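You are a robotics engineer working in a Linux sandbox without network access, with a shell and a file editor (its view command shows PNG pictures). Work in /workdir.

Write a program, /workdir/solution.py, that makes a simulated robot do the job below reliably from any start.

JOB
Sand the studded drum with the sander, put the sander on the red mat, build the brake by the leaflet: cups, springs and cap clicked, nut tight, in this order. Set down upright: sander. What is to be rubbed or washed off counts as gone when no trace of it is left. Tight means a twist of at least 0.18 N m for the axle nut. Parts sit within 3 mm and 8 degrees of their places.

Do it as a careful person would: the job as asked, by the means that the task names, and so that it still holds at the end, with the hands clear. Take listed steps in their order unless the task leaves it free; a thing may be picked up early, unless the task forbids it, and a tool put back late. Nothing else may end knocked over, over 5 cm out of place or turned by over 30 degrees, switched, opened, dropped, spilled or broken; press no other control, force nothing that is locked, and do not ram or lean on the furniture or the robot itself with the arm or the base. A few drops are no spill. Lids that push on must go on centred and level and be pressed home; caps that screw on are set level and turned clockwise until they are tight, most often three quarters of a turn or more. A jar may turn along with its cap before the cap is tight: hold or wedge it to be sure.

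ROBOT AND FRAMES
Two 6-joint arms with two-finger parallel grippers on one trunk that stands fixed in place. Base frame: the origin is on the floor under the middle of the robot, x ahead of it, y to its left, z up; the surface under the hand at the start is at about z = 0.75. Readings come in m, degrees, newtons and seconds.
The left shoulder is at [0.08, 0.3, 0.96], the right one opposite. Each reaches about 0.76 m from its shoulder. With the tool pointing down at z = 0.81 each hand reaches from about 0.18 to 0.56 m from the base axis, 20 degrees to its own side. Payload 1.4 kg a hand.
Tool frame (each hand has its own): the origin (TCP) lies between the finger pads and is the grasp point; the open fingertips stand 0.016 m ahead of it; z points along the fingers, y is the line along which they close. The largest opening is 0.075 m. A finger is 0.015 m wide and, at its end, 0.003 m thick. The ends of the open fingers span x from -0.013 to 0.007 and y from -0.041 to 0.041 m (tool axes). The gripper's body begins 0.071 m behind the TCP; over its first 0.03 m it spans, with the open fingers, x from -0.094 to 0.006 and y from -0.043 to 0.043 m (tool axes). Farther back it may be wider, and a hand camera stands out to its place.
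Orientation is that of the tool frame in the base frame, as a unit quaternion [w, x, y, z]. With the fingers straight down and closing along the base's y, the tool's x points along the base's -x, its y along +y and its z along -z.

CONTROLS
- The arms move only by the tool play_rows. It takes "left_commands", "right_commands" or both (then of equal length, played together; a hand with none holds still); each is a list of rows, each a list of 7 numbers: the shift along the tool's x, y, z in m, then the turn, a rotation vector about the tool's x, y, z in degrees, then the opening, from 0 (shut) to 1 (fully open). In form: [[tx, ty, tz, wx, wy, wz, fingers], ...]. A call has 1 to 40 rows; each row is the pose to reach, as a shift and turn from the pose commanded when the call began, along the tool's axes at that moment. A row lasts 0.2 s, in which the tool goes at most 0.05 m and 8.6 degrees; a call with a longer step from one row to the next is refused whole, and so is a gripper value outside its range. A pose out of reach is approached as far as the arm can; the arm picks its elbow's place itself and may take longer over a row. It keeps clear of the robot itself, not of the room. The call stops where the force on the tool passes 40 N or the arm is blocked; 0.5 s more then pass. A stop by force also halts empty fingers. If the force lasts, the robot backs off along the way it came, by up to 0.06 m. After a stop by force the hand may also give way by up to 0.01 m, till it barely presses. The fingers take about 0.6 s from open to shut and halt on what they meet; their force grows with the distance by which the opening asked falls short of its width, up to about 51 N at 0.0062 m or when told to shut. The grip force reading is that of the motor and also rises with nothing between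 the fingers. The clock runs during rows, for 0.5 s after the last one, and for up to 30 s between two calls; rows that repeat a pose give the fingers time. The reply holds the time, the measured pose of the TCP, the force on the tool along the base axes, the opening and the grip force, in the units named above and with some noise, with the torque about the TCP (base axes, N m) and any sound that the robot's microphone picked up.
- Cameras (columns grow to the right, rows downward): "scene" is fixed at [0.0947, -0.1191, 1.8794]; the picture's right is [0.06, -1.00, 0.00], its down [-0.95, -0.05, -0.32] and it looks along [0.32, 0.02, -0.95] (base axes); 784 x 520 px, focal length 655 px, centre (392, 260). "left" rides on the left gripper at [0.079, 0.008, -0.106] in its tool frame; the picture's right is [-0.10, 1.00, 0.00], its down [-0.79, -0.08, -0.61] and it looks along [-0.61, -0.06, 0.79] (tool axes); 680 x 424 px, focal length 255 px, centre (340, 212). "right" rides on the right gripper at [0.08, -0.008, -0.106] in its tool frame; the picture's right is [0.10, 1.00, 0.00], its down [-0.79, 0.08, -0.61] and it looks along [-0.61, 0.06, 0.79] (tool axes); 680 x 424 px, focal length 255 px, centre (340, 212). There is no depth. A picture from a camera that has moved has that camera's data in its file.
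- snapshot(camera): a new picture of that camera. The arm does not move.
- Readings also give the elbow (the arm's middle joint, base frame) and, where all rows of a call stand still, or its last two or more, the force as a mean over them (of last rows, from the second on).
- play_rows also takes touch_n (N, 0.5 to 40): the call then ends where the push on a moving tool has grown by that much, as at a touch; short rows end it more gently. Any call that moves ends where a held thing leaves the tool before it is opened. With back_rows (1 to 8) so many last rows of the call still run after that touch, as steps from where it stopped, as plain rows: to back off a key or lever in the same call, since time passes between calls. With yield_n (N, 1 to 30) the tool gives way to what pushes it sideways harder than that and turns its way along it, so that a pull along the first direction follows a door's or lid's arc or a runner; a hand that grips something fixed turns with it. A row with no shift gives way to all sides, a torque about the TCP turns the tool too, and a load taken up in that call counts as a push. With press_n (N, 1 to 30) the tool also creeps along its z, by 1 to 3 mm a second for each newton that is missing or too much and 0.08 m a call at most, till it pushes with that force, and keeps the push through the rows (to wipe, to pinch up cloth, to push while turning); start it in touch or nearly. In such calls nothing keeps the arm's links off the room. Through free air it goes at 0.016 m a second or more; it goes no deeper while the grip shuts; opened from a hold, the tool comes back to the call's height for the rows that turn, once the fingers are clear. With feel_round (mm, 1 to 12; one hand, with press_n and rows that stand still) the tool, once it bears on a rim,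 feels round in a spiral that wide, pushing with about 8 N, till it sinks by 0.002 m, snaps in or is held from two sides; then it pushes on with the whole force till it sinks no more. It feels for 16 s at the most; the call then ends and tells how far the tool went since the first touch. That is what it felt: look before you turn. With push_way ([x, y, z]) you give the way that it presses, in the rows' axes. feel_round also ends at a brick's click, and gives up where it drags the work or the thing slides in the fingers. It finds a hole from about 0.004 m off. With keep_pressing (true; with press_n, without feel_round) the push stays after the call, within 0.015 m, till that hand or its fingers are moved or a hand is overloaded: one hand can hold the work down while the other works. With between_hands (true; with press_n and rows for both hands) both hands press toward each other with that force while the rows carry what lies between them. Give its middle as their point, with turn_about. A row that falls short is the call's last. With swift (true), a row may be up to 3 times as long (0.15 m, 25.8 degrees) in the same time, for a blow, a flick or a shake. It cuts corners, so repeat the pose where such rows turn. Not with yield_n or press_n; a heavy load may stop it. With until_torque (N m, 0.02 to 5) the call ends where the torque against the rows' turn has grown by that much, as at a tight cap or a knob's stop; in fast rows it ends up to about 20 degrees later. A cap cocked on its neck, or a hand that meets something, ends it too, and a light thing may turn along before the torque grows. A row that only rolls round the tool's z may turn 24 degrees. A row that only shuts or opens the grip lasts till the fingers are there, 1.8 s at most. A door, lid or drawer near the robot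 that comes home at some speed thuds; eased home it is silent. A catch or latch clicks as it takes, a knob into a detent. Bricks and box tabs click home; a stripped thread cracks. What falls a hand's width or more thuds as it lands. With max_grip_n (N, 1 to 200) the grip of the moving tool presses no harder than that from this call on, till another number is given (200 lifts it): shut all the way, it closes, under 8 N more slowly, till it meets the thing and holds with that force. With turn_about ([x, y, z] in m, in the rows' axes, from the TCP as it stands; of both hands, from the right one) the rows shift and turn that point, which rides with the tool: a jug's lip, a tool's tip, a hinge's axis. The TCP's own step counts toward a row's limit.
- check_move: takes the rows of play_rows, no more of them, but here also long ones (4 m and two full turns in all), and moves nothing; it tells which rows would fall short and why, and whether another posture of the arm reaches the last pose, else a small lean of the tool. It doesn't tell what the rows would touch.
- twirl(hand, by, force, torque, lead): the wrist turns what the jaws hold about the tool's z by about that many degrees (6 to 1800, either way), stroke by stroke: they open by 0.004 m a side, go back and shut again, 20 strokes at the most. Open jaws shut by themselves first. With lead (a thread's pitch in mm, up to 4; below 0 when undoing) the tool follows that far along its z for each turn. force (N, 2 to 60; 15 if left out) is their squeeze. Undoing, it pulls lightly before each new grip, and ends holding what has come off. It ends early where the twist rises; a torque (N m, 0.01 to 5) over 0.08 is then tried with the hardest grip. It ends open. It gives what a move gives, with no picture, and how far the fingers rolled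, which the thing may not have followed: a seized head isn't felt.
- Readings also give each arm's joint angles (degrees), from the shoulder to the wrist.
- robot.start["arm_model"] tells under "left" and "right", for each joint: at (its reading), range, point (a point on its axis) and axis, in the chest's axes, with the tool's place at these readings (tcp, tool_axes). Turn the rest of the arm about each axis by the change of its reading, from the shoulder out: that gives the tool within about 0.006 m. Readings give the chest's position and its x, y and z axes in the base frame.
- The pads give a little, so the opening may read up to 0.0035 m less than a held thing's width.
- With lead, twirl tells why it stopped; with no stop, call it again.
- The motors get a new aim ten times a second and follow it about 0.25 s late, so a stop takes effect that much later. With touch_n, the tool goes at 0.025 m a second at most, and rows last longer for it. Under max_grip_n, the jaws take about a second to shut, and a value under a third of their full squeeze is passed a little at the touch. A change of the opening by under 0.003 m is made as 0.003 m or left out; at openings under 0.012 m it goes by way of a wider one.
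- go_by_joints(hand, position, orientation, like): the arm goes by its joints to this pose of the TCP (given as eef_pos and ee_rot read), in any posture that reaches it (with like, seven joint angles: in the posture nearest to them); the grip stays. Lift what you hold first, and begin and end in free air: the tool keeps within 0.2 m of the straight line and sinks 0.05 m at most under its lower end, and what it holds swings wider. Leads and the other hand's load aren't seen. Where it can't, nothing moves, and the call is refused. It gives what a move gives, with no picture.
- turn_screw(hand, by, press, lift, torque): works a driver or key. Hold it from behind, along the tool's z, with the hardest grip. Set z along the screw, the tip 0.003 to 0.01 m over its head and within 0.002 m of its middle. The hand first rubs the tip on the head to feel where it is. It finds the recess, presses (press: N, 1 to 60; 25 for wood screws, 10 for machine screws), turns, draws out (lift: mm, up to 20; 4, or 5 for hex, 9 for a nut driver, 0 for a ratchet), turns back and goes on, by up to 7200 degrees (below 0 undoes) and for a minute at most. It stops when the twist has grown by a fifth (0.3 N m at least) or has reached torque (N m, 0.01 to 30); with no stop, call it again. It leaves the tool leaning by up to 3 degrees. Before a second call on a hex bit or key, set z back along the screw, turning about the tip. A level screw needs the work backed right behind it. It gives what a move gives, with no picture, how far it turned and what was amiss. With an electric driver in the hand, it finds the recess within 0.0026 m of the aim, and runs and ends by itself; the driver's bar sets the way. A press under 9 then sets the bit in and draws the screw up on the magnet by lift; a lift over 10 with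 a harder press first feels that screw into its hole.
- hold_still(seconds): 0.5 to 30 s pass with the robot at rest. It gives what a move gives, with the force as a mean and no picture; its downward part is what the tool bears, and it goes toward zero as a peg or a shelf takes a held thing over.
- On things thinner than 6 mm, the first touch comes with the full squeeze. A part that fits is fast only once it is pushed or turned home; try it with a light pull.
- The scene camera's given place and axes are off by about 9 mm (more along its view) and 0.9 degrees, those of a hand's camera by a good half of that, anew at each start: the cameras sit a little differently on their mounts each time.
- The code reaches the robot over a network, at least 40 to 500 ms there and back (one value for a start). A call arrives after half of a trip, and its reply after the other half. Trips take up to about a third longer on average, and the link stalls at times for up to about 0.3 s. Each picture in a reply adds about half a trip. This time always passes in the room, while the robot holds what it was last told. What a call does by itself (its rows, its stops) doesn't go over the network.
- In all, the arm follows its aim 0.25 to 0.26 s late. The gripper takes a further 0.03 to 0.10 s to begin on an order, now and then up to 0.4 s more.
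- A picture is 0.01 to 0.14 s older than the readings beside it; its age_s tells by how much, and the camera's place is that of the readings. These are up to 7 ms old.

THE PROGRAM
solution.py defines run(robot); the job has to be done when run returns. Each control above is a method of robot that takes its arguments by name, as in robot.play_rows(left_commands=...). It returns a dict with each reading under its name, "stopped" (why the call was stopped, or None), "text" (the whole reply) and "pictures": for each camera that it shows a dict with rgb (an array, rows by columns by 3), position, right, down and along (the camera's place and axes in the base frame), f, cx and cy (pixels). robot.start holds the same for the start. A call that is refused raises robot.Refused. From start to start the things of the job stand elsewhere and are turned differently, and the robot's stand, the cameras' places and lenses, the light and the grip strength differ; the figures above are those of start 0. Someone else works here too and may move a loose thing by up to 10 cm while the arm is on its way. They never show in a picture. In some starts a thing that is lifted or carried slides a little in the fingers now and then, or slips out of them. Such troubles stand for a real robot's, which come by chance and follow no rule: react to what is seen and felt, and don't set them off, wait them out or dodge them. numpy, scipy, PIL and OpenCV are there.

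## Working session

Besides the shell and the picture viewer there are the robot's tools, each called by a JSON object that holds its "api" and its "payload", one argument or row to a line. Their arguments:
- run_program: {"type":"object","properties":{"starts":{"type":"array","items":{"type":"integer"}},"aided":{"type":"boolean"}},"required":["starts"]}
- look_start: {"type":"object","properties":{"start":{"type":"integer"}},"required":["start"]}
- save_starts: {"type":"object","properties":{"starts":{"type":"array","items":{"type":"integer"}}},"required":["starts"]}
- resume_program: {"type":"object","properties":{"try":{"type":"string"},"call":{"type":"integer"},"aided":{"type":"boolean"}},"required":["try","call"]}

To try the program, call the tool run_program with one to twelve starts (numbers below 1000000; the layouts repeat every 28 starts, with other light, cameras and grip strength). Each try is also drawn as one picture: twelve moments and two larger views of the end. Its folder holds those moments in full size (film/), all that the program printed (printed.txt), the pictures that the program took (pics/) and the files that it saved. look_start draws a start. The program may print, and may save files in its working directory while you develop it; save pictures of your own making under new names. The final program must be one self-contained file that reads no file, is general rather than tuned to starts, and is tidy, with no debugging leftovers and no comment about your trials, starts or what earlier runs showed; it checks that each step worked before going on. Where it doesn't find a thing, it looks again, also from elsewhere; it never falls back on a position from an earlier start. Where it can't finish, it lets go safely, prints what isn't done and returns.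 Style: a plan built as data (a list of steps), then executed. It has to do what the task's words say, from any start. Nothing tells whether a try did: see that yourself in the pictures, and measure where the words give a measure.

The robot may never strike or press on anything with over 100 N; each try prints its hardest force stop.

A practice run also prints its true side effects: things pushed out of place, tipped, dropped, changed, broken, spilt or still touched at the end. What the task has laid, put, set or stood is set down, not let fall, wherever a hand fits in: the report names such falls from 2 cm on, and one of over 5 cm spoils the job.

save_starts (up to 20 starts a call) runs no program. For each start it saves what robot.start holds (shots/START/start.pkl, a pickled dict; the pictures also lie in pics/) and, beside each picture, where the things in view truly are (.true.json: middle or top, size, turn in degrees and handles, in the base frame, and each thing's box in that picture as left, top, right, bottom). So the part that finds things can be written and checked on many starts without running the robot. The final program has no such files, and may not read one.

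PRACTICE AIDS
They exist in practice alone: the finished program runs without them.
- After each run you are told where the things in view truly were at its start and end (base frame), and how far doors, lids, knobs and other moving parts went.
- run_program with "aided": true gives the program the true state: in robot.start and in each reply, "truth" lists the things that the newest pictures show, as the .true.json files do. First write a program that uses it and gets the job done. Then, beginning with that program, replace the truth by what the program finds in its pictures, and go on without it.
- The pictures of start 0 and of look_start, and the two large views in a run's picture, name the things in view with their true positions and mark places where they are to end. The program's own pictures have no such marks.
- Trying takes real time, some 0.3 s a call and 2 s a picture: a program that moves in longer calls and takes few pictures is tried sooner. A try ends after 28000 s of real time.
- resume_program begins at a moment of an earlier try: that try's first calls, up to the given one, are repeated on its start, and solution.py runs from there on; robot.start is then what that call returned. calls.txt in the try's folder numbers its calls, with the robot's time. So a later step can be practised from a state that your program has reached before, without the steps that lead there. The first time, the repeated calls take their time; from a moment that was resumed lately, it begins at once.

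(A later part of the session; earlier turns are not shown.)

{"api": "resume_program", "payload": {
  "try": "069_start62",
  "call": 513,
  "aided": true
}}

```text
start 62: the program ran to its end; ended at 1103 s after 42 calls; force stops 1, the hardest at 40 N; side effects: none; picture: runs/072_start62/film.png
truly, at the start (base frame, m): sander middle [0.333, -0.004, 0.768], turned 89.0 degrees; studded drum middle [0.525, -0.188, 0.798], turned 90.0 degrees; red mat top [0.31, -0.22, 0.755], turned -90.0 degrees; wheel cylinder middle [0.454, -0.064, 0.763], turned -2.0 degrees; relined shoe middle [0.428, 0.486, 0.764], turned 91.0 degrees; wheel bearing middle [0.314, 0.484, 0.756], turned -94.0 degrees; relined shoe middle [0.429, 0.392, 0.764], turned -92.0 degrees; wheel bearing middle [0.361, 0.151, 0.756], turned 123.0 degrees; spacer tube middle [0.297, 0.225, 0.772], turned 79.0 degrees; axle washer middle [0.315, 0.085, 0.763], turned -90.0 degrees; hold-down cup middle [0.321, 0.427, 0.756], turned -10.0 degrees; hold-down cup middle [0.418, 0.312, 0.756], turned -56.0 degrees; return spring middle [0.491, 0.283, 0.754], turned 58.0 degrees; return spring middle [0.595, 0.32, 0.762], turned -90.0 degrees; axle nut middle [0.488, 0.001, 0.756], turned -101.0 degrees; dust cap middle [0.564, 0.453, 0.765], turned -28.0 degrees
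truly, at the end (base frame, m): sander middle [0.307, -0.22, 0.773], turned 30.0 degrees; studded drum middle [0.534, -0.188, 0.798], turned 90.0 degrees; red mat top [0.31, -0.22, 0.755], turned -90.0 degrees; wheel cylinder middle [0.551, 0.12, 0.809], turned -90.0 degrees; relined shoe middle [0.495, 0.159, 0.809], turned 90.0 degrees; wheel bearing middle [0.314, 0.484, 0.756], turned -94.0 degrees; relined shoe middle [0.494, 0.081, 0.809], turned -90.0 degrees; wheel bearing middle [0.495, 0.12, 0.827], turned 108.0 degrees; spacer tube middle [0.308, 0.219, 0.772], turned 78.0 degrees; axle washer middle [0.315, 0.085, 0.763], turned -90.0 degrees; hold-down cup middle [0.495, 0.176, 0.817], turned -134.0 degrees; hold-down cup middle [0.495, 0.064, 0.817], turned -131.0 degrees; return spring middle [0.532, 0.12, 0.812], turned -90.0 degrees; return spring middle [0.458, 0.12, 0.812], turned 90.0 degrees; axle nut middle [0.488, 0.001, 0.756], turned -101.0 degrees; dust cap middle [0.564, 0.453, 0.765], turned -28.0 degrees
```

{"api": "resume_program", "payload": {
  "try": "069_start76",
  "call": 854,
  "aided": true
}}

```text
start 76: the program ran to its end; ended at 1487 s after 43 calls; force stops 1, the hardest at 40 N; side effects: none; picture: runs/073_start76/film.png
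truly, at the start (base frame, m): sander middle [0.311, -0.297, 0.768], turned -95.0 degrees; studded drum middle [0.481, -0.335, 0.798], turned 92.0 degrees; red mat top [0.31, -0.42, 0.755], turned -90.0 degrees; wheel cylinder middle [0.649, 0.342, 0.763], turned 163.0 degrees; relined shoe middle [0.468, 0.269, 0.764], turned 99.0 degrees; wheel bearing middle [0.508, 0.182, 0.756], turned 14.0 degrees; relined shoe middle [0.393, 0.103, 0.764], turned 36.0 degrees; wheel bearing middle [0.356, -0.19, 0.756], turned -146.0 degrees; spacer tube middle [0.367, -0.011, 0.772], turned 38.0 degrees; axle washer middle [0.315, -0.115, 0.763], turned -90.0 degrees; hold-down cup middle [0.325, 0.318, 0.756], turned 105.0 degrees; hold-down cup middle [0.355, 0.207, 0.756], turned -148.0 degrees; return spring middle [0.557, 0.06, 0.754], turned 135.0 degrees; return spring middle [0.595, 0.12, 0.762], turned -90.0 degrees; axle nut middle [0.447, -0.207, 0.756], turned 17.0 degrees; dust cap middle [0.716, 0.249, 0.765], turned -67.0 degrees
truly, at the end (base frame, m):
```

{"api": "resume_program", "payload": {
  "try": "069_start79",
  "call": 798,
  "aided": true
}}

```text
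start 79: the program ran to its end; ended at 1387 s after 34 calls; force stops 0; side effects: none; picture: runs/074_start79/film.png
truly, at the start (base frame, m): sander middle [0.285, -0.061, 0.768], turned 177.0 degrees; studded drum middle [0.497, -0.168, 0.798], turned 108.0 degrees; red mat top [0.31, -0.22, 0.755], turned -90.0 degrees; wheel cylinder middle [0.317, 0.33, 0.763], turned -131.0 degrees; relined shoe middle [0.436, 0.477, 0.764], turned 117.0 degrees; wheel bearing middle [0.335, 0.256, 0.756], turned -63.0 degrees; relined shoe middle [0.42, 0.369, 0.764], turned -90.0 degrees; wheel bearing middle [0.317, 0.184, 0.756], turned -81.0 degrees; spacer tube middle [0.436, -0.005, 0.772], turned 58.0 degrees; axle washer middle [0.315, 0.085, 0.763], turned -90.0 degrees; hold-down cup middle [0.338, 0.47, 0.756], turned -80.0 degrees; hold-down cup middle [0.258, 0.281, 0.756], turned 168.0 degrees; return spring middle [0.513, 0.272, 0.754], turned -142.0 degrees; return spring middle [0.613, 0.195, 0.754], turned -82.0 degrees; axle nut middle [0.316, 0.012, 0.756], turned 39.0 degrees; dust cap middle [0.629, 0.41, 0.765], turned 38.0 degrees
truly, at the end (base frame, m): sander middle [0.309, -0.218, 0.773], turned 30.0 degrees; studded drum middle [0.495, 0.12, 0.841], turned 138.0 degrees; red mat top [0.31, -0.22, 0.755], turned -90.0 degrees; wheel bearing middle [0.495, 0.12, 0.884], turned -87.0 degrees; axle washer middle [0.494, 0.12, 0.891], turned -105.0 degrees; axle nut middle [0.316, 0.012, 0.756], turned 39.0 degrees; dust cap middle [0.629, 0.41, 0.765], turned 38.0 degrees; cork-lined disc middle [0.405, -0.57, 0.819], turned 0.0 degrees; steel disc middle [0.405, -0.6, 0.818], turned 90.0 degrees; cork-lined disc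 middle [0.405, -0.54, 0.819], turned 0.0 degrees; steel disc middle [0.405, -0.63, 0.818], turned 90.0 degrees; cork-lined disc middle [0.405, -0.51, 0.819], turned 0.0 degrees; steel disc middle [0.405, -0.66, 0.818], turned 90.0 degrees; cork-lined disc middle [0.405, -0.48, 0.819], turned 0.0 degrees; steel disc middle [0.405, -0.69, 0.818], turned -90.0 degrees; cork-lined disc middle [0.405, -0.45, 0.819], turned 0.0 degrees
```

```bash
cd /workdir; ls runs | tail -6; tmp/lg 072_62 0 300 "sink|FAILED|route|END|took|HEARD|sits|bear" 150; echo; tmp/lg 073_76 0 300 "sink|FAILED|route|END|took|HEARD|sits|bear" 150; echo; tmp/lg 074_79 0 300 "sink|FAILED|route|END|took|HEARD|sits|bear" 150
```

```text
069_start94
070_start94
071_start72
072_start62
073_start76
074_start79
[0] STEP 10 slide the inner bearing down the spindle t 969.6 cpu 1.4
[0] route bearing -0.2 1 r9@[358 151 0]:-0.1 r9@[493 119 71]:-0.1
[2] look r bearing:0.76/204 f0.78 s1.3 
[4] look r bearing:0.71/204 f0.70 s2.2 
[6] took bearing right off [-0.2 0.4 -0.4 -0.3 -0 -0.1] opening 41.0 [-1 0.8 3.3]
[8] slip? bearing 0.68 0.68 [0.7 0.1 -0.1 -0.2 1.6 0 ] [1 0.2 -0.2 -0.2 1.6 0 ]
[8] look r bearing:0.68/199 f0.80 s1.3 
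[8] route bearing -0.1 1 r1@[359 150 32]:0.0 r1@[493 119 71]:-0.1
[10] slip? bearing 0.74 0.73 [0.5 0.2 0 0.4 1.7 0.1] [0.3 0.2 0.1 0.4 1.7 0.1]
[10] look r plate:0.67/220 bearing:0.74/199 f0.74 s1.6 
[16] slip? bearing 0.74 0.74 [0.6 0.2 0.1 0.2 1 0.2] [1 0.2 0.1 0.2 0.7 0.2]
[16] look r plate:0.58/254 bearing:0.74/168 f0.75 s1.5 
[21] sink [0 0.] 3.0 [0 0.5 64.7] [-0.1 -0.1 -0.1] [0 -0.6 4.2] T[495,120,142]/107/2 
[22] sink [0 0.] 3.0 [0.6 0.5 63.1] [0.1 -0.2 -0.1] [-1.7 -2.3 5.3] T[495,120,141]/107/2 
[23] sink [0.3 0.3] 3.0 [0.5 0.3 62.3] [0.1 -0.2 -0 ] [-2.5 -2.1 6.6] T[495,120,140]/107/2 
[24] sink [0.3 0.2] 6.0 [0.5 0.4 61.8] [0.2 -0.2 -0.1] [-5.4 -5.8 10.1] T[495,120,140]/107/2 
[25] sink [0.3 0.2] 9.0 [0.8 0.2 59.9] [0.3 -0.5 0 ] [-6.2 -4.3 8.6] T[495,120,138]/108/2 
[26] sink [0.5 0.1] 12.0 [0.8 0.4 59.4] [0.2 -0.3 -0 ] [-5.2 -3.5 10.6] T[495,120,138]/108/2 
[27] sink [0.5 0.3] 15.0 [0.5 0.5 56.7] [0.5 -0.4 0 ] [-5.1 -4.9 8.7] T[495,120,135]/108/2 
[28] sink [0.3 0.3] 18.0 [0.1 0.8 51.7] [0.5 -0.6 0 ] [-4.1 -4.2 9.5] T[495,120,130]/107/2 
[29] sink [0.1 0.5] 18.0 [0.5 0.7 46.7] [0.2 -0.1 -0 ] [-3.9 -3.3 7.9] T[495,120,125]/107/1 
[30] sink [0.3 0.4] 21.0 [0.5 0.2 36.2] [-0 -0.2 -0 ] [-4.1 -4.9 4.4] T[495,120,114]/108/1 
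[31] sink [0.3 0.1] 21.0 [0.5 0.1 22.8] [0.2 -0.1 -0.1] [-3.9 -4.1 8 ] T[495,120,101]/108/2 
[32] sink [0.3 0 ] 21.0 [0.5 0.1 6.6] [0.1 -0.1 -0 ] [1.1 1.3 4.8] T[495,120,84]/108/1 
[33] sink [0.3 0.1] 21.0 [0 0.6 -1 ] [0.1 0.1 0.1] [-3 -4.1 8.4] T[495,120,77]/108/0 
[34] sink [0 0.3] 21.0 [-0.2 0.7 -0.9] [0.2 -0.1 -0 ] [-3 -3.6 6.8] T[495,120,77]/108/0 
[35] sink [-0.1 0.4] 24.0 [0.2 -0.1 -0.5] [-0 -0.1 -0.1] [-2.3 -1.8 2.1] T[495,120,77]/108/0 
[36] slip? bearing 0.72 0.72 [0.6 0.2 0.6 0.5 1.2 0.2] [0.4 0.1 0.7 0.5 1.2 0.2]
[36] look r plate:0.57/271 bearing:0.72/144 f0.81 s1.9 
[40] look r plate:0.56/308 bearing:0.76/145 f0.78 s3.4 
[40] sits [-0.6 -0.5 0.4] 0.6 T[495,120,77]/108/0
[42] END ok

[0] STEP 13 press the outer bearing into the hub t 1405.5 cpu 1.7
[0] route bearing 1.2 43 r22@[505 186 0]:0.4 r22@[493 -77 127]:0.7
[3] look r bearing:0.79/204 f0.82 s2.0 
[5] look r bearing:0.76/204 f0.81 s1.2 
[8] took bearing right off [0.7 -0.2 -0.5 -0 0.2 -0 ] opening 40.6 [-1 -1.3 1.4]
[10] slip? bearing 0.73 0.73 [0.3 0.1 0.6 0.3 1.3 0 ] [0.1 0.1 0.6 0.3 1.5 0 ]
[10] look r bearing:0.73/200 f0.83 s1.0 
[10] route bearing 0.9 9 r1@[502 183 32]:0.0 r1@[493 -77 127]:0.9
[12] slip? bearing 0.70 0.71 [-0.4 0.1 0.6 0.2 2.1 0.1] [-1.5 0 0.7 0.2 2.5 0 ]
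[12] look r drum:0.67/294 bearing:0.70/201 f0.80 s2.3 
[18] slip? bearing 0.72 0.72 [-0.7 0.1 0.6 0.1 1.9 0.1] [-1 0.1 0.7 0.1 1.9 0.1]
[18] look r drum:0.68/242 bearing:0.72/171 f0.81 s2.5 
[20] sink [-4 -0.1] 3.0 [-1 -0.5 8.8] [0.1 -0.8 -0.3] [-0.1 -1.6 5.6] 
[21] bear 10 [-1.9 -1.1 6.4] [0.5 -0.3 -1.8]
[22] bear 18 [-1.7 0.6 -0.7] [-0 -0.1 -2.3]
[23] bear 25 [2.7 0.8 -0.4] [-0.2 0.5 -2.2]
[28] look r drum:0.69/222 bearing:0.70/167 f0.80 s1.8 
[28] sits [-0.2 -0.1 6.9] 2.0 
[28] sits [-0.2 -0.1 6.9] 2.0 
[30] look r drum:0.65/257 bearing:0.76/176 f0.81 s1.7 
[32] look r drum:0.67/244 bearing:0.72/164 f0.82 s1.9 
[35] bear 10 [-4.3 -1 2.4] [-0.1 -0.1 -0.2]
[36] bear 18 [-5.6 -1.8 1.4] [0.1 -0.1 -7 ]
[37] bear 25 [1.9 -0.5 3.9] [0.1 0.9 -6.9]
[38] bear 29 [1.3 0.7 1 ] [-0.4 1.5 -6.5]
[39] bear 29 [-2.4 0.3 5.3] [-0.2 0.6 -7.2]
[42] look r drum:0.64/309 bearing:0.72/159 f0.82 s1.6 
[42] sits [-0.4 -0.3 0.1] 1.3 
[42] sits [-0.4 -0.3 0.1] 1.3 
[43] END ok

[0] route washer 1.3 109 r35@[311 89 12]:0.9 r35@[491 123 139]:0.4
[14] took washer right off [3.8 1 -0.7 0 0.8 -0 ] opening 30.2 [-1.6 -0.4 2.3]
[16] route washer -0.1 1 r1@[317 85 45]:0.0 r1@[491 123 139]:-0.1
[29] sink [0 0.] 3.0 [0.7 1.3 3.7] [0.1 0 -0.1] [2.3 1.7 1.5] 
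[33] sits [-1 -0.3 0.7] 2.5 
[34] END ok
```

```bash
cd /workdir && tmp/b 17
```

```text
!! ATTR belief sum 391
```

{"api": "run_program", "payload": {
  "starts": [97,98,99,100,101,102,103,104,108,109,110,111],
  "aided": true
}}

```text
start 97: the program ran to its end; ended at 2058 s after 1126 calls; force stops 2, the hardest at 40 N; side effects: none; picture: runs/075_start97/film.png
truly, at the start (base frame, m): sander middle [0.256, -0.091, 0.768], turned -95.0 degrees; studded drum middle [0.444, -0.17, 0.798], turned -126.0 degrees; wheel cylinder middle [0.216, 0.118, 0.763], turned -95.0 degrees; relined shoe middle [0.367, 0.498, 0.764], turned 70.0 degrees; wheel bearing middle [0.353, 0.383, 0.756], turned -139.0 degrees; relined shoe middle [0.297, 0.229, 0.764], turned -9.0 degrees; wheel bearing middle [0.252, 0.011, 0.756], turned 104.0 degrees; spacer tube middle [0.405, 0.001, 0.772], turned -6.0 degrees; axle washer middle [0.265, 0.085, 0.763], turned -90.0 degrees; hold-down cup middle [0.268, 0.478, 0.756], turned 1.0 degrees; hold-down cup middle [0.283, 0.359, 0.756], turned -146.0 degrees; return spring middle [0.427, 0.271, 0.754], turned 173.0 degrees; return spring middle [0.581, 0.201, 0.754], turned 72.0 degrees; axle nut middle [0.336, 0.056, 0.756], turned -11.0 degrees; dust cap middle [0.635, 0.478, 0.765], turned 108.0 degrees; cork-lined disc middle [0.355, -0.45, 0.819], turned 0.0 degrees
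truly, at the end (base frame, m): sander middle [0.258, -0.223, 0.773], turned 14.0 degrees; studded drum middle [0.445, 0.12, 0.841], turned -131.0 degrees; red mat top [0.26, -0.22, 0.755], turned -90.0 degrees; dust cap middle [0.445, 0.12, 0.898], turned 69.0 degrees; cork-lined disc middle [0.355, -0.57, 0.819], turned 0.0 degrees; steel disc middle [0.355, -0.6, 0.818], turned 90.0 degrees; cork-lined disc middle [0.355, -0.54, 0.819], turned 0.0 degrees; steel disc middle [0.355, -0.63, 0.818], turned 90.0 degrees; cork-lined disc middle [0.355, -0.51, 0.819], turned 0.0 degrees; steel disc middle [0.355, -0.66, 0.818], turned 90.0 degrees; cork-lined disc middle [0.355, -0.48, 0.819], turned 0.0 degrees; steel disc middle [0.355, -0.69, 0.818], turned -90.0 degrees; cork-lined disc middle [0.355, -0.45, 0.819], turned 0.0 degrees
set the wheel cylinder in its pocket: the left hand was held up on its way
set the wheel cylinder in its pocket: something is in the way at the wheel cylinder
lay the right shoe on its pins: the right shoe is not where it should be

start 98: the program ran to its end; ended at 2119 s after 1291 calls; force stops 0; side effects: none; picture: runs/075_start98/film.png
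truly, at the start (base frame, m): sander middle [0.456, -0.097, 0.768], turned 5.0 degrees; studded drum middle [0.547, -0.264, 0.798], turned -1.0 degrees; red mat top [0.36, -0.22, 0.755], turned -90.0 degrees; wheel cylinder middle [0.692, 0.442, 0.763], turned 165.0 degrees; relined shoe middle [0.417, 0.466, 0.764], turned 89.0 degrees; wheel bearing middle [0.401, 0.151, 0.756], turned 45.0 degrees; relined shoe middle [0.495, 0.289, 0.764], turned 36.0 degrees; wheel bearing middle [0.371, 0.246, 0.756], turned -60.0 degrees; spacer tube middle [0.523, -0.016, 0.772], turned -170.0 degrees; axle washer middle [0.365, 0.085, 0.763], turned -90.0 degrees; hold-down cup middle [0.408, 0.542, 0.756], turned -49.0 degrees; hold-down cup middle [0.33, 0.371, 0.756], turned 122.0 degrees; return spring middle [0.585, 0.32, 0.762], turned -90.0 degrees; return spring middle [0.645, 0.32, 0.762], turned -90.0 degrees; axle nut middle [0.323, -0.061, 0.756], turned -129.0 degrees; dust cap middle [0.615, 0.424, 0.765], turned 179.0 degrees
truly, at the end (base frame, m): studded drum middle [0.546, 0.12, 0.841], turned -50.0 degrees; dust cap middle [0.545, 0.12, 0.898], turned 149.0 degrees; cork-lined disc middle [0.455, -0.57, 0.819], turned 0.0 degrees; steel disc middle [0.455, -0.6, 0.818], turned 90.0 degrees; cork-lined disc middle [0.455, -0.54, 0.819], turned 0.0 degrees; steel disc middle [0.455, -0.63, 0.818], turned 90.0 degrees; cork-lined disc middle [0.455, -0.51, 0.819], turned 0.0 degrees; steel disc middle [0.455, -0.66, 0.818], turned 90.0 degrees; cork-lined disc middle [0.455, -0.48, 0.819], turned 0.0 degrees; steel disc middle [0.455, -0.69, 0.818], turned -90.0 degrees; cork-lined disc middle [0.455, -0.45, 0.819], turned 0.0 degrees
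sand the drum: a part of the drum cannot be seen
click the right cup on: the cup is not where it should be
click the near spring in: the spring is not where it should be
click the near spring in: the spring is not where it should be

start 99: the program ran to its end; ended at 2070 s after 1137 calls; force stops 0; side effects: none; picture: runs/075_start99/film.png
truly, at the start (base frame, m): sander middle [0.277, -0.119, 0.768], turned -70.0 degrees; studded drum middle [0.502, -0.172, 0.798], turned 12.0 degrees; red mat top [0.31, -0.22, 0.755], turned -90.0 degrees; wheel cylinder middle [0.489, 0.488, 0.763], turned -118.0 degrees; relined shoe middle [0.342, 0.446, 0.764], turned 65.0 degrees; wheel bearing middle [0.676, 0.434, 0.756], turned -89.0 degrees; relined shoe middle [0.426, 0.299, 0.764], turned -143.0 degrees; wheel bearing middle [0.285, 0.176, 0.756], turned -78.0 degrees; spacer tube middle [0.378, 0.02, 0.772], turned 63.0 degrees; axle washer middle [0.315, 0.085, 0.763], turned -90.0 degrees; hold-down cup middle [0.302, 0.541, 0.756], turned -95.0 degrees; hold-down cup middle [0.324, 0.296, 0.756], turned -42.0 degrees; return spring middle [0.535, 0.32, 0.762], turned -90.0 degrees; return spring middle [0.619, 0.241, 0.754], turned -106.0 degrees; axle nut middle [0.282, -0.046, 0.756], turned -136.0 degrees; dust cap middle [0.598, 0.453, 0.765], turned -74.0 degrees
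truly, at the end (base frame, m): sander middle [0.307, -0.22, 0.773], turned -151.0 degrees; studded drum middle [0.495, 0.12, 0.841], turned 46.0 degrees; dust cap middle [0.495, 0.12, 0.898], turned -118.0 degrees; cork-lined disc middle [0.405, -0.57, 0.819], turned 0.0 degrees; steel disc middle [0.405, -0.6, 0.818], turned 90.0 degrees; cork-lined disc middle [0.405, -0.54, 0.819], turned 0.0 degrees; steel disc middle [0.405, -0.63, 0.818], turned 90.0 degrees; cork-lined disc middle [0.405, -0.51, 0.819], turned 0.0 degrees; steel disc middle [0.405, -0.66, 0.818], turned 90.0 degrees; cork-lined disc middle [0.405, -0.48, 0.819], turned 0.0 degrees; steel disc middle [0.405, -0.69, 0.818], turned -90.0 degrees; cork-lined disc middle [0.405, -0.45, 0.819], turned 0.0 degrees
sand the drum: the drum is not where it should be
click the near spring in: the spring is not where it should be

start 100: the program ran to its end; ended at 2267 s after 1437 calls; force stops 0; side effects: none; picture: runs/075_start100/film.png
truly, at the start (base frame, m): sander middle [0.342, -0.094, 0.768], turned 43.0 degrees; studded drum middle [0.518, -0.207, 0.798], turned 66.0 degrees; red mat top [0.36, -0.27, 0.755], turned -90.0 degrees; wheel cylinder middle [0.79, 0.369, 0.763], turned 2.0 degrees; relined shoe middle [0.466, 0.467, 0.764], turned 92.0 degrees; wheel bearing middle [0.331, 0.099, 0.756], turned 155.0 degrees; relined shoe middle [0.444, 0.314, 0.764], turned -61.0 degrees; wheel bearing middle [0.358, 0.202, 0.756], turned 174.0 degrees; spacer tube middle [0.505, 0.2, 0.772], turned -92.0 degrees; axle washer middle [0.365, 0.035, 0.763], turned -90.0 degrees; hold-down cup middle [0.316, 0.385, 0.756], turned 2.0 degrees; hold-down cup middle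 [0.406, 0.215, 0.756], turned 176.0 degrees; return spring middle [0.587, 0.221, 0.754], turned 18.0 degrees; axle nut middle [0.513, -0.045, 0.756], turned 81.0 degrees; dust cap middle [0.683, 0.387, 0.765], turned -53.0 degrees; cork-lined disc middle [0.455, -0.5, 0.819], turned 0.0 degrees
truly, at the end (base frame, m): sander middle [0.355, -0.27, 0.773], turned 90.0 degrees; studded drum middle [0.545, 0.07, 0.841], turned 45.0 degrees; red mat top [0.36, -0.27, 0.755], turned -90.0 degrees; dust cap middle [0.545, 0.07, 0.898], turned -95.0 degrees; cork-lined disc middle [0.455, -0.59, 0.819], turned 0.0 degrees; cork-lined disc middle [0.455, -0.56, 0.819], turned 0.0 degrees; cork-lined disc middle [0.455, -0.62, 0.819], turned 0.0 degrees; cork-lined disc middle [0.455, -0.53, 0.819], turned 0.0 degrees; steel disc middle [0.455, -0.65, 0.818], turned 90.0 degrees; cork-lined disc middle [0.455, -0.5, 0.819], turned 0.0 degrees; steel disc middle [0.455, -0.68, 0.818], turned 90.0 degrees; steel disc middle [0.455, -0.71, 0.818], turned 90.0 degrees; steel disc middle [0.455, -0.74, 0.818], turned -90.0 degrees
set the wheel cylinder in its pocket: the wheel cylinder was out of reach and has been drawn nearer
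set the wheel cylinder in its pocket: the wheel cylinder sat askew
click the far spring in: the spring was out of reach and has been drawn nearer
click the far spring in: the spring was out of reach and has been drawn nearer
click the far spring in: the spring was out of reach and has been drawn nearer
click the far spring in: the spring was out of reach and has been drawn nearer
click the far spring in: the spring is not where it should be
slide the spacer down the spindle: the spacer is not where it should be
lower the drum over the shoes: the drum is not where it should be

start 101: the program ran to its end; ended at 2152 s after 1363 calls; force stops 0; side effects: none; picture: runs/075_start101/film.png
truly, at the start (base frame, m): sander middle [0.455, -0.292, 0.768], turned -91.0 degrees; studded drum middle [0.62, -0.39, 0.798], turned -63.0 degrees; red mat top [0.36, -0.37, 0.755], turned -90.0 degrees; wheel cylinder middle [0.394, 0.022, 0.763], turned 146.0 degrees; relined shoe middle [0.437, 0.336, 0.764], turned 76.0 degrees; wheel bearing middle [0.438, -0.122, 0.756], turned -57.0 degrees; relined shoe middle [0.426, 0.218, 0.764], turned -88.0 degrees; wheel bearing middle [0.42, -0.049, 0.756], turned 94.0 degrees; spacer tube middle [0.539, 0.167, 0.772], turned 13.0 degrees; axle washer middle [0.365, -0.065, 0.763], turned -90.0 degrees; hold-down cup middle [0.33, 0.33, 0.756], turned -145.0 degrees; hold-down cup middle [0.3, 0.227, 0.756], turned -148.0 degrees; return spring middle [0.594, 0.104, 0.754], turned 111.0 degrees; return spring middle [0.661, 0.079, 0.754], turned 97.0 degrees; axle nut middle [0.514, -0.214, 0.756], turned 47.0 degrees; dust cap middle [0.65, 0.347, 0.765], turned 78.0 degrees
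truly, at the end (base frame, m): sander middle [0.355, -0.369, 0.773], turned -105.0 degrees; studded drum middle [0.545, -0.03, 0.841], turned -39.0 degrees; red mat top [0.36, -0.37, 0.755], turned -90.0 degrees; dust cap middle [0.545, -0.03, 0.898], turned 49.0 degrees; cork-lined disc middle [0.455, -0.6, 0.819], turned 0.0 degrees; cork-lined disc middle [0.455, -0.63, 0.819], turned 0.0 degrees; cork-lined disc middle [0.455, -0.66, 0.819], turned 0.0 degrees; cork-lined disc middle [0.455, -0.69, 0.819], turned 0.0 degrees; cork-lined disc middle [0.455, -0.72, 0.819], turned 0.0 degrees; steel disc middle [0.455, -0.75, 0.818], turned 90.0 degrees; steel disc middle [0.455, -0.78, 0.818], turned 90.0 degrees; steel disc middle [0.455, -0.81, 0.818], turned 90.0 degrees; steel disc middle [0.455, -0.84, 0.818], turned -90.0 degrees
sand the drum: the bearing is not where it should be
click the near spring in: the spring was out of reach and has been drawn nearer
click the near spring in: the spring was out of reach and has been drawn nearer
press the outer bearing into the hub: the bearing is not where it should be
click the cap on: the cap is not where it should be

start 102: the program ran to its end; ended at 1736 s after 1090 calls; force stops 0; side effects: none; picture: runs/075_start102/film.png
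truly, at the start (base frame, m): sander middle [0.309, -0.05, 0.768], turned 45.0 degrees; studded drum middle [0.483, -0.121, 0.798], turned 5.0 degrees; red mat top [0.31, -0.17, 0.755], turned -90.0 degrees; wheel cylinder middle [0.494, 0.041, 0.763], turned -28.0 degrees; relined shoe middle [0.4, 0.544, 0.764], turned 110.0 degrees; wheel bearing middle [0.457, 0.315, 0.756], turned -15.0 degrees; relined shoe middle [0.389, 0.424, 0.764], turned -79.0 degrees; wheel bearing middle [0.38, 0.24, 0.756], turned -93.0 degrees; spacer tube middle [0.384, 0.029, 0.772], turned -13.0 degrees; axle washer middle [0.315, 0.135, 0.763], turned -90.0 degrees; hold-down cup middle [0.272, 0.531, 0.756], turned -45.0 degrees; hold-down cup middle [0.28, 0.411, 0.756], turned 10.0 degrees; return spring middle [0.529, 0.442, 0.754], turned 10.0 degrees; return spring middle [0.595, 0.37, 0.762], turned -90.0 degrees; axle nut middle [0.265, 0.014, 0.756], turned 15.0 degrees; dust cap middle [0.559, 0.535, 0.765], turned 141.0 degrees
truly, at the end (base frame, m): sander middle [0.306, -0.173, 0.773], turned -47.0 degrees; studded drum middle [0.495, 0.17, 0.841], turned -30.0 degrees; red mat top [0.31, -0.17, 0.755], turned -90.0 degrees; dust cap middle [0.495, 0.17, 0.898], turned 96.0 degrees; steel disc middle [0.405, -0.58, 0.818], turned 90.0 degrees; steel disc middle [0.405, -0.55, 0.818], turned 90.0 degrees; steel disc middle [0.405, -0.61, 0.818], turned 90.0 degrees; cork-lined disc middle [0.405, -0.52, 0.819], turned 0.0 degrees; steel disc middle [0.405, -0.64, 0.818], turned -90.0 degrees; cork-lined disc middle [0.405, -0.49, 0.819], turned 0.0 degrees; cork-lined disc middle [0.405, -0.46, 0.819], turned 0.0 degrees; cork-lined disc middle [0.405, -0.43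, 0.819], turned 0.0 degrees; cork-lined disc middle [0.405, -0.4, 0.819], turned 0.0 degrees
slide the inner bearing down the spindle: the bearing is not where it should be
press the outer bearing into the hub: the bearing is not where it should be

start 103: the program ran to its end; ended at 2165 s after 1458 calls; force stops 0; side effects: none; picture: runs/075_start103/film.png
truly, at the start (base frame, m): sander middle [0.388, -0.052, 0.768], turned 132.0 degrees; studded drum middle [0.537, -0.225, 0.798], turned 85.0 degrees; red mat top [0.36, -0.27, 0.755], turned -90.0 degrees; wheel cylinder middle [0.522, 0.29, 0.763], turned -174.0 degrees; relined shoe middle [0.47, 0.421, 0.764], turned 90.0 degrees; wheel bearing middle [0.342, 0.123, 0.756], turned -11.0 degrees; relined shoe middle [0.329, 0.243, 0.764], turned -133.0 degrees; wheel bearing middle [0.325, 0.477, 0.756], turned 14.0 degrees; spacer tube middle [0.43, 0.076, 0.772], turned 62.0 degrees; axle washer middle [0.365, 0.035, 0.763], turned -90.0 degrees; hold-down cup middle [0.339, 0.342, 0.756], turned 64.0 degrees; hold-down cup middle [0.355, 0.391, 0.756], turned 131.0 degrees; return spring middle [0.585, 0.27, 0.762], turned -90.0 degrees; return spring middle [0.602, 0.391, 0.754], turned -169.0 degrees; axle nut middle [0.393, -0.13, 0.756], turned 36.0 degrees; dust cap middle [0.737, 0.352, 0.765], turned -58.0 degrees
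truly, at the end (base frame, m): sander middle [0.358, -0.27, 0.773], turned 90.0 degrees; studded drum middle [0.545, 0.07, 0.841], turned 42.0 degrees; red mat top [0.36, -0.27, 0.755], turned -90.0 degrees; dust cap middle [0.545, 0.07, 0.898], turned -82.0 degrees; cork-lined disc middle [0.455, -0.59, 0.819], turned 0.0 degrees; cork-lined disc middle [0.455, -0.56, 0.819], turned 0.0 degrees; cork-lined disc middle [0.455, -0.62, 0.819], turned 0.0 degrees; cork-lined disc middle [0.455, -0.53, 0.819], turned 0.0 degrees; steel disc middle [0.455, -0.65, 0.818], turned 90.0 degrees; cork-lined disc middle [0.455, -0.5, 0.819], turned 0.0 degrees; steel disc middle [0.455, -0.68, 0.818], turned 90.0 degrees; steel disc middle [0.455, -0.71, 0.818], turned 90.0 degrees; steel disc middle [0.455, -0.74, 0.818], turned -90.0 degrees
click the near spring in: the spring is not where it should be

start 104: the program ran to its end; ended at 2133 s after 1160 calls; force stops 0; side effects: none; picture: runs/075_start104/film.png
truly, at the start (base frame, m): sander middle [0.311, -0.297, 0.768], turned -95.0 degrees; studded drum middle [0.481, -0.335, 0.798], turned 92.0 degrees; wheel cylinder middle [0.649, 0.342, 0.763], turned 163.0 degrees; relined shoe middle [0.468, 0.269, 0.764], turned 99.0 degrees; wheel bearing middle [0.508, 0.182, 0.756], turned 14.0 degrees; relined shoe middle [0.393, 0.103, 0.764], turned 36.0 degrees; wheel bearing middle [0.356, -0.19, 0.756], turned -146.0 degrees; spacer tube middle [0.367, -0.011, 0.772], turned 38.0 degrees; axle washer middle [0.315, -0.115, 0.763], turned -90.0 degrees; hold-down cup middle [0.325, 0.318, 0.756], turned 105.0 degrees; hold-down cup middle [0.355, 0.207, 0.756], turned -148.0 degrees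; return spring middle [0.557, 0.06, 0.754], turned 135.0 degrees; return spring middle [0.595, 0.12, 0.762], turned -90.0 degrees; axle nut middle [0.447, -0.207, 0.756], turned 17.0 degrees; dust cap middle [0.716, 0.249, 0.765], turned -67.0 degrees; cork-lined disc middle [0.405, -0.65, 0.819], turned 0.0 degrees
truly, at the end (base frame, m): sander middle [0.31, -0.42, 0.773], turned -120.0 degrees; studded drum middle [0.495, -0.08, 0.841], turned 111.0 degrees; red mat top [0.31, -0.42, 0.755], turned -90.0 degrees; dust cap middle [0.495, -0.08, 0.898], turned -113.0 degrees; cork-lined disc middle [0.405, -0.65, 0.819], turned 0.0 degrees; cork-lined disc middle [0.405, -0.68, 0.819], turned 0.0 degrees; cork-lined disc middle [0.405, -0.71, 0.819], turned 0.0 degrees; cork-lined disc middle [0.405, -0.74, 0.819], turned 0.0 degrees; cork-lined disc middle [0.405, -0.77, 0.819], turned 0.0 degrees; steel disc middle [0.405, -0.8, 0.818], turned 90.0 degrees; steel disc middle [0.405, -0.83, 0.818], turned 90.0 degrees; steel disc middle [0.405, -0.86, 0.818], turned 90.0 degrees; steel disc middle [0.405, -0.89, 0.818], turned -90.0 degrees
lay the right shoe on its pins: the right shoe is not where it should be
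click the near spring in: the spring is not where it should be
click the near spring in: the spring is not where it should be

start 108: the program ran to its end; ended at 2281 s after 1125 calls; force stops 0; side effects: none; picture: runs/075_start108/film.png
truly, at the start (base frame, m): sander middle [0.343, -0.138, 0.768], turned -103.0 degrees; studded drum middle [0.55, -0.166, 0.798], turned 51.0 degrees; red mat top [0.36, -0.27, 0.755], turned -90.0 degrees; wheel cylinder middle [0.366, 0.378, 0.763], turned 72.0 degrees; relined shoe middle [0.484, 0.415, 0.764], turned 77.0 degrees; wheel bearing middle [0.345, 0.108, 0.756], turned -36.0 degrees; relined shoe middle [0.422, 0.275, 0.764], turned -97.0 degrees; wheel bearing middle [0.406, 0.184, 0.756], turned 49.0 degrees; spacer tube middle [0.425, 0.061, 0.772], turned -174.0 degrees; axle washer middle [0.365, 0.035, 0.763], turned -90.0 degrees; hold-down cup middle [0.533, 0.488, 0.756], turned -8.0 degrees; hold-down cup middle [0.375, 0.44, 0.756], turned -128.0 degrees; return spring middle [0.653, 0.217, 0.754], turned -140.0 degrees; return spring middle [0.625, 0.376, 0.754], turned -17.0 degrees; axle nut middle [0.384, -0.025, 0.756], turned -144.0 degrees; dust cap middle [0.639, 0.47, 0.765], turned 4.0 degrees
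truly, at the end (base frame, m): sander middle [0.358, -0.27, 0.773], turned -91.0 degrees; studded drum middle [0.545, 0.07, 0.841], turned 46.0 degrees; red mat top [0.36, -0.27, 0.755], turned -90.0 degrees; dust cap middle [0.545, 0.07, 0.898], turned -42.0 degrees; cork-lined disc middle [0.455, -0.59, 0.819], turned 0.0 degrees; cork-lined disc middle [0.455, -0.56, 0.819], turned 0.0 degrees; cork-lined disc middle [0.455, -0.62, 0.819], turned 0.0 degrees; cork-lined disc middle [0.455, -0.53, 0.819], turned 0.0 degrees; steel disc middle [0.455, -0.65, 0.818], turned 90.0 degrees; cork-lined disc middle [0.455, -0.5, 0.819], turned 0.0 degrees; steel disc middle [0.455, -0.68, 0.818], turned 90.0 degrees; steel disc middle [0.455, -0.71, 0.818], turned 90.0 degrees; steel disc middle [0.455, -0.74, 0.818], turned -90.0 degrees

start 109: the program ran to its end; ended at 1105 s after 466 calls; force stops 1, the hardest at 40 N; side effects: none; picture: runs/075_start109/film.png
truly, at the start (base frame, m): sander middle [0.34, -0.028, 0.768], turned -92.0 degrees; studded drum middle [0.517, -0.157, 0.798], turned 177.0 degrees; red mat top [0.36, -0.17, 0.755], turned -90.0 degrees; wheel cylinder middle [0.336, 0.418, 0.763], turned -85.0 degrees; relined shoe middle [0.434, 0.552, 0.764], turned 97.0 degrees; wheel bearing middle [0.403, 0.221, 0.756], turned -68.0 degrees; relined shoe middle [0.421, 0.342, 0.764], turned -179.0 degrees; wheel bearing middle [0.339, 0.305, 0.756], turned -155.0 degrees; spacer tube middle [0.685, 0.248, 0.772], turned -50.0 degrees; axle washer middle [0.365, 0.135, 0.763], turned -90.0 degrees; hold-down cup middle [0.359, 0.473, 0.756], turned 58.0 degrees; hold-down cup middle [0.426, 0.434, 0.756], turned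 159.0 degrees; return spring middle [0.548, 0.442, 0.754], turned 15.0 degrees; return spring middle [0.708, 0.381, 0.754], turned -94.0 degrees; axle nut middle [0.426, 0.034, 0.756], turned -78.0 degrees; dust cap middle [0.667, 0.534, 0.765], turned 53.0 degrees
truly, at the end (base frame, m): sander middle [0.356, -0.171, 0.773], turned -60.0 degrees; studded drum middle [0.533, -0.155, 0.798], turned 175.0 degrees; red mat top [0.36, -0.17, 0.755], turned -90.0 degrees; wheel cylinder middle [0.602, 0.17, 0.81], turned -90.0 degrees; relined shoe middle [0.545, 0.209, 0.809], turned 90.0 degrees; wheel bearing middle [0.403, 0.221, 0.756], turned -68.0 degrees; relined shoe middle [0.544, 0.131, 0.809], turned -90.0 degrees; wheel bearing middle [0.339, 0.305, 0.756], turned -155.0 degrees; spacer tube middle [0.685, 0.248, 0.772], turned -50.0 degrees; axle washer middle [0.365, 0.135, 0.763], turned -90.0 degrees; hold-down cup middle [0.545, 0.226, 0.817], turned -63.0 degrees; hold-down cup middle [0.545, 0.114, 0.817], turned 84.0 degrees; return spring middle [0.548, 0.442, 0.754], turned 15.0 degrees; return spring middle [0.693, 0.398, 0.758], turned -131.0 degrees; axle nut middle [0.426, 0.034, 0.756], turned -78.0 degrees; dust cap middle [0.667, 0.534, 0.765], turned 53.0 degrees
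click the far spring in: the spring was out of reach and has been drawn nearer
click the far spring in: the spring was out of reach and has been drawn nearer
click the far spring in: the spring was out of reach and has been drawn nearer
click the far spring in: the spring is out of reach
click the far spring in: the spring is out of reach
click the far spring in: the spring is out of reach
click the far spring in: the spring is out of reach
click the far spring in: the spring is out of reach
click the far spring in: the spring is out of reach
click the far spring in: the spring is out of reach
click the far spring in: the spring is out of reach
click the far spring in: the spring is out of reach
click the far spring in: the spring is out of reach
click the far spring in: the spring is out of reach

start 110: the program ran to its end; ended at 1036 s after 418 calls; force stops 0; side effects: none; picture: runs/075_start110/film.png
truly, at the start (base frame, m): sander middle [0.357, -0.212, 0.768], turned -152.0 degrees; studded drum middle [0.566, -0.295, 0.798], turned -1.0 degrees; red mat top [0.36, -0.32, 0.755], turned -90.0 degrees; wheel cylinder middle [0.781, 0.299, 0.763], turned -48.0 degrees; relined shoe middle [0.471, 0.394, 0.764], turned 107.0 degrees; wheel bearing middle [0.334, 0.26, 0.756], turned -3.0 degrees; relined shoe middle [0.45, 0.258, 0.764], turned -90.0 degrees; wheel bearing middle [0.348, 0.116, 0.756], turned -31.0 degrees; spacer tube middle [0.361, 0.324, 0.772], turned 168.0 degrees; axle washer middle [0.365, -0.015, 0.763], turned -90.0 degrees; hold-down cup middle [0.323, 0.395, 0.756], turned 93.0 degrees; hold-down cup middle [0.309, 0.325, 0.756], turned -139.0 degrees; return spring middle [0.585, 0.22, 0.762],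 turned -90.0 degrees; return spring middle [0.653, 0.12, 0.754], turned -36.0 degrees; axle nut middle [0.396, -0.103, 0.756], turned -164.0 degrees; dust cap middle [0.606, 0.357, 0.765], turned 50.0 degrees
truly, at the end (base frame, m): sander middle [0.356, -0.319, 0.773], turned -92.0 degrees; studded drum middle [0.571, -0.309, 0.798], turned -5.0 degrees; red mat top [0.36, -0.32, 0.755], turned -90.0 degrees; wheel cylinder middle [0.601, 0.019, 0.81], turned -92.0 degrees; relined shoe middle [0.545, 0.059, 0.809], turned 90.0 degrees; wheel bearing middle [0.334, 0.26, 0.756], turned -3.0 degrees; relined shoe middle [0.545, -0.02, 0.809], turned -90.0 degrees; wheel bearing middle [0.348, 0.116, 0.756], turned -31.0 degrees; spacer tube middle [0.361, 0.324, 0.772], turned 168.0 degrees; axle washer middle [0.365, -0.015, 0.763], turned -90.0 degrees; hold-down cup middle [0.323, 0.395, 0.756], turned 93.0 degrees; return spring middle [0.585, 0.22, 0.762], turned -90.0 degrees; return spring middle [0.653, 0.12, 0.754], turned -36.0 degrees; axle nut middle [0.396, -0.103, 0.756], turned -164.0 degrees; dust cap middle [0.606, 0.357, 0.765], turned 50.0 degrees; cork-lined disc middle [0.455, -0.58, 0.819], turned 0.0 degrees
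click the right cup on: the cup sat askew
click the right cup on: the cup is out of reach
click the right cup on: the cup is out of reach
click the right cup on: the cup is out of reach
click the right cup on: the cup is out of reach
click the right cup on: the cup is out of reach
click the right cup on: the cup is out of reach
click the right cup on: the cup is out of reach
click the right cup on: the cup is out of reach
click the right cup on: the cup is out of reach
click the right cup on: the cup is out of reach
click the right cup on: the cup is out of reach
click the right cup on: the cup is out of reach
click the right cup on: the cup is out of reach

start 111: the program ran to its end; ended at 896 s after 528 calls; force stops 0; side effects: br cylinder is still touched; picture: runs/075_start111/film.png
truly, at the start (base frame, m): sander middle [0.392, -0.074, 0.768], turned 44.0 degrees; studded drum middle [0.579, -0.204, 0.798], turned -42.0 degrees; red mat top [0.41, -0.22, 0.755], turned -90.0 degrees; wheel cylinder middle [0.405, 0.217, 0.763], turned 103.0 degrees; relined shoe middle [0.468, 0.487, 0.764], turned 94.0 degrees; wheel bearing middle [0.356, 0.509, 0.756], turned 106.0 degrees; relined shoe middle [0.484, 0.395, 0.764], turned -92.0 degrees; wheel bearing middle [0.437, 0.009, 0.756], turned 73.0 degrees; spacer tube middle [0.634, -0.003, 0.772], turned 22.0 degrees; axle washer middle [0.415, 0.085, 0.763], turned -90.0 degrees; hold-down cup middle [0.445, 0.307, 0.756], turned -9.0 degrees; hold-down cup middle [0.407, 0.293, 0.756], turned 12.0 degrees; return spring middle [0.497, 0.23, 0.754], turned -106.0 degrees; return spring middle [0.705, 0.288, 0.754], turned 70.0 degrees; axle nut middle [0.368, 0.041, 0.756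], turned 58.0 degrees; dust cap middle [0.616, 0.403, 0.765], turned 104.0 degrees
truly, at the end (base frame, m): sander middle [0.407, -0.221, 0.773], turned 103.0 degrees; studded drum middle [0.595, -0.208, 0.798], turned -42.0 degrees; red mat top [0.41, -0.22, 0.755], turned -90.0 degrees; wheel cylinder middle [0.389, 0.425, 0.798], turned 90.0 degrees; relined shoe middle [0.474, 0.487, 0.764], turned 97.0 degrees; wheel bearing middle [0.356, 0.509, 0.756], turned 106.0 degrees; relined shoe middle [0.484, 0.395, 0.764], turned -92.0 degrees; wheel bearing middle [0.437, 0.009, 0.756], turned 73.0 degrees; spacer tube middle [0.634, -0.003, 0.772], turned 22.0 degrees; hold-down cup middle [0.445, 0.307, 0.756], turned -9.0 degrees; hold-down cup middle [0.407, 0.293, 0.756], turned 12.0 degrees; return spring middle [0.497, 0.23, 0.754], turned -106.0 degrees; return spring middle [0.705, 0.288, 0.754], turned 70.0 degrees; dust cap middle [0.616, 0.403, 0.765], turned 104.0 degrees; cork-lined disc middle [0.505, -0.57, 0.819], turned 0.0 degrees; steel disc middle [0.505, -0.6, 0.818], turned 90.0 degrees
set the wheel cylinder in its pocket: no free way for the left hand
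set the wheel cylinder in its pocket: no free way for the left hand
set the wheel cylinder in its pocket: no free way for the left hand
set the wheel cylinder in its pocket: no free way for the left hand
set the wheel cylinder in its pocket: no free way for the left hand
set the wheel cylinder in its pocket: no free way for the left hand
set the wheel cylinder in its pocket: no free way for the left hand
set the wheel cylinder in its pocket: no free way for the left hand
set the wheel cylinder in its pocket: no free way for the left hand
set the wheel cylinder in its pocket: no free way for the left hand
set the wheel cylinder in its pocket: no free way for the left hand
set the wheel cylinder in its pocket: no free way for the left hand
set the wheel cylinder in its pocket: no free way for the left hand
set the wheel cylinder in its pocket: no free way for the left hand
```

```bash
cd /workdir; for r in runs/075_*; do echo $r $(grep -E "END" $r/log.txt | cut -c1-100); done; tmp/lg 075_111 140 530 "FAILED|route|END|took|HEARD|down|choose" 210 | head -40
```

```text
runs/075_start100 [1437] END ok
runs/075_start101 [1363] END ok
runs/075_start102 [1090] END ok
runs/075_start103 [1458] END ok
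runs/075_start104 [1160] END ok
runs/075_start108 [1125] END ok
runs/075_start109 [466] END failed 8 the spring is out of reach
runs/075_start110 [418] END failed 6 the cup is out of reach
runs/075_start111 [528] END failed 3 no free way for the left hand
runs/075_start97 [1126] END ok
runs/075_start98 [1291] END ok
runs/075_start99 [1137] END ok
[149] route sander -0.1 1 r1@[551 -135 136]:0.0 r1@[411 -222 5]:-0.1
[158] down [-2.2 -0.5 -0.5] [-0.9 -0.8 9.2]
[162] route cylinder 4.0 8 l40@[404 218 0]:2.4 l40@[651 121 46]:1.7
[171] took cylinder left off [-2 2.6 0.4 -0.2 -0.9 0.1] opening 20.9 [-1.2 -0.8 1.1]
[173] route cylinder 5.5 7 l0@[407 218 34]:3.8 l0@[651 121 46]:1.7
[173] FAILED set the cylinder in its pocket no free way for the left hand fit:3070 insert:3018 run:2001 enter:1952 approach:1928 travel:1425 move:1431
[175] route cylinder 0.6 6 l1@[403 217 32]:0.0 l1@[386 353 0]:0.6
[180] down [1.5 0.6 -1.1] [-1.4 -0.2 3.7]
[184] route cylinder 3.6 9 l40@[387 354 0]:2.0 l40@[651 121 46]:1.7
[193] took cylinder left off [-3 0.7 0.6 -0.2 -0.7 0.6] opening 20.9 [0.3 -0.4 1.1]
[195] route cylinder 5.5 7 l0@[391 353 33]:3.8 l0@[651 121 46]:1.7
[195] FAILED set the cylinder in its pocket no free way for the left hand fit:3070 insert:3018 run:2001 enter:1952 approach:1928 travel:1425 move:1431
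[197] route cylinder 0.5 3 l1@[391 355 32]:0.0 l1@[386 427 0]:0.5
[204] down [0.8 1.1 -0.6] [-2.8 -2.3 4.4]
[208] route cylinder 3.7 9 l40@[387 429 0]:2.0 l40@[651 121 46]:1.7
[217] took cylinder left off [-4.9 -0.4 -0.5 -0.4 -1.2 0.5] opening 20.9 [0.1 -0.2 1.7]
[219] route cylinder 5.5 7 l0@[389 427 32]:3.8 l0@[651 121 46]:1.7
[219] FAILED set the cylinder in its pocket no free way for the left hand fit:3070 insert:3018 run:2001 enter:1952 approach:1928 travel:1425 move:1431
[221] route cylinder 0.6 3 l1@[388 428 31]:0.0 l1@[386 427 0]:0.6
[227] down [3.4 3.6 0.1] [-0.5 0.8 3 ]
[231] route cylinder 3.7 9 l40@[389 432 0]:2.0 l40@[651 121 46]:1.6
[237] took cylinder left off [-1.6 1.8 1.4 -0.5 -0.3 0.6] opening 20.9 [-1.9 0 1.6]
[239] route cylinder 5.4 9 l0@[395 429 35]:3.8 l0@[651 121 46]:1.6
[239] FAILED set the cylinder in its pocket no free way for the left hand fit:3070 insert:3018 run:2001 enter:1952 approach:1928 travel:1425 move:1431
[241] route cylinder 0.5 3 l1@[397 430 36]:0.0 l1@[386 427 0]:0.5
[245] down [-0.6 0.2 0 ] [0.2 -0.9 2 ]
[249] route cylinder 3.6 9 l40@[385 428 0]:2.0 l40@[651 121 46]:1.6
[255] took cylinder left off [-2.6 2.3 0.8 -0.1 -0.7 0.6] opening 20.9 [-2.6 -0.9 1.3]
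[257] route cylinder 5.3 9 l1@[390 423 34]:0.0 l1@[417 187 0]:0.4 l40@[417 187 0]:0.3 l40@[651 121 46]:1.6
[261] down [2 -1.2 0.5] [-0.6 -0.6 3.3]
[265] route cylinder 3.4 9 l40@[419 187 0]:1.7 l40@[651 121 46]:1.7
[278] took cylinder left off [-4.5 0.3 0.5 -0.4 -1.2 0.8] opening 20.9 [1.7 -0.4 1.7]
[280] route cylinder 4.0 1 l0@[419 185 33]:2.4 l0@[651 121 46]:1.6
[280] FAILED set the cylinder in its pocket no free way for the left hand fit:3070 insert:3018 run:2001 enter:1952 approach:1928 travel:1425 move:1431
[282] route cylinder 0.4 1 l1@[427 186 36]:0.0 l1@[386 352 0]:0.4
[287] down [0.3 1.1 -0.3] [-1.4 -0.1 4.5]
[291] route cylinder 4.6 10 l40@[386 355 0]:3.0 l40@[651 120 46]:1.6
[304] took cylinder left off [-2.1 0.9 0.9 -0.3 -0.5 0.1] opening 20.9 [-0.7 2.5 5 ]
[306] route cylinder 5.4 9 l0@[393 351 26]:3.8 l0@[651 120 46]:1.6
[306] FAILED set the cylinder in its pocket no free way for the left hand fit:3070 insert:3018 run:2001 enter:1952 approach:1928 travel:1425 move:1431
```

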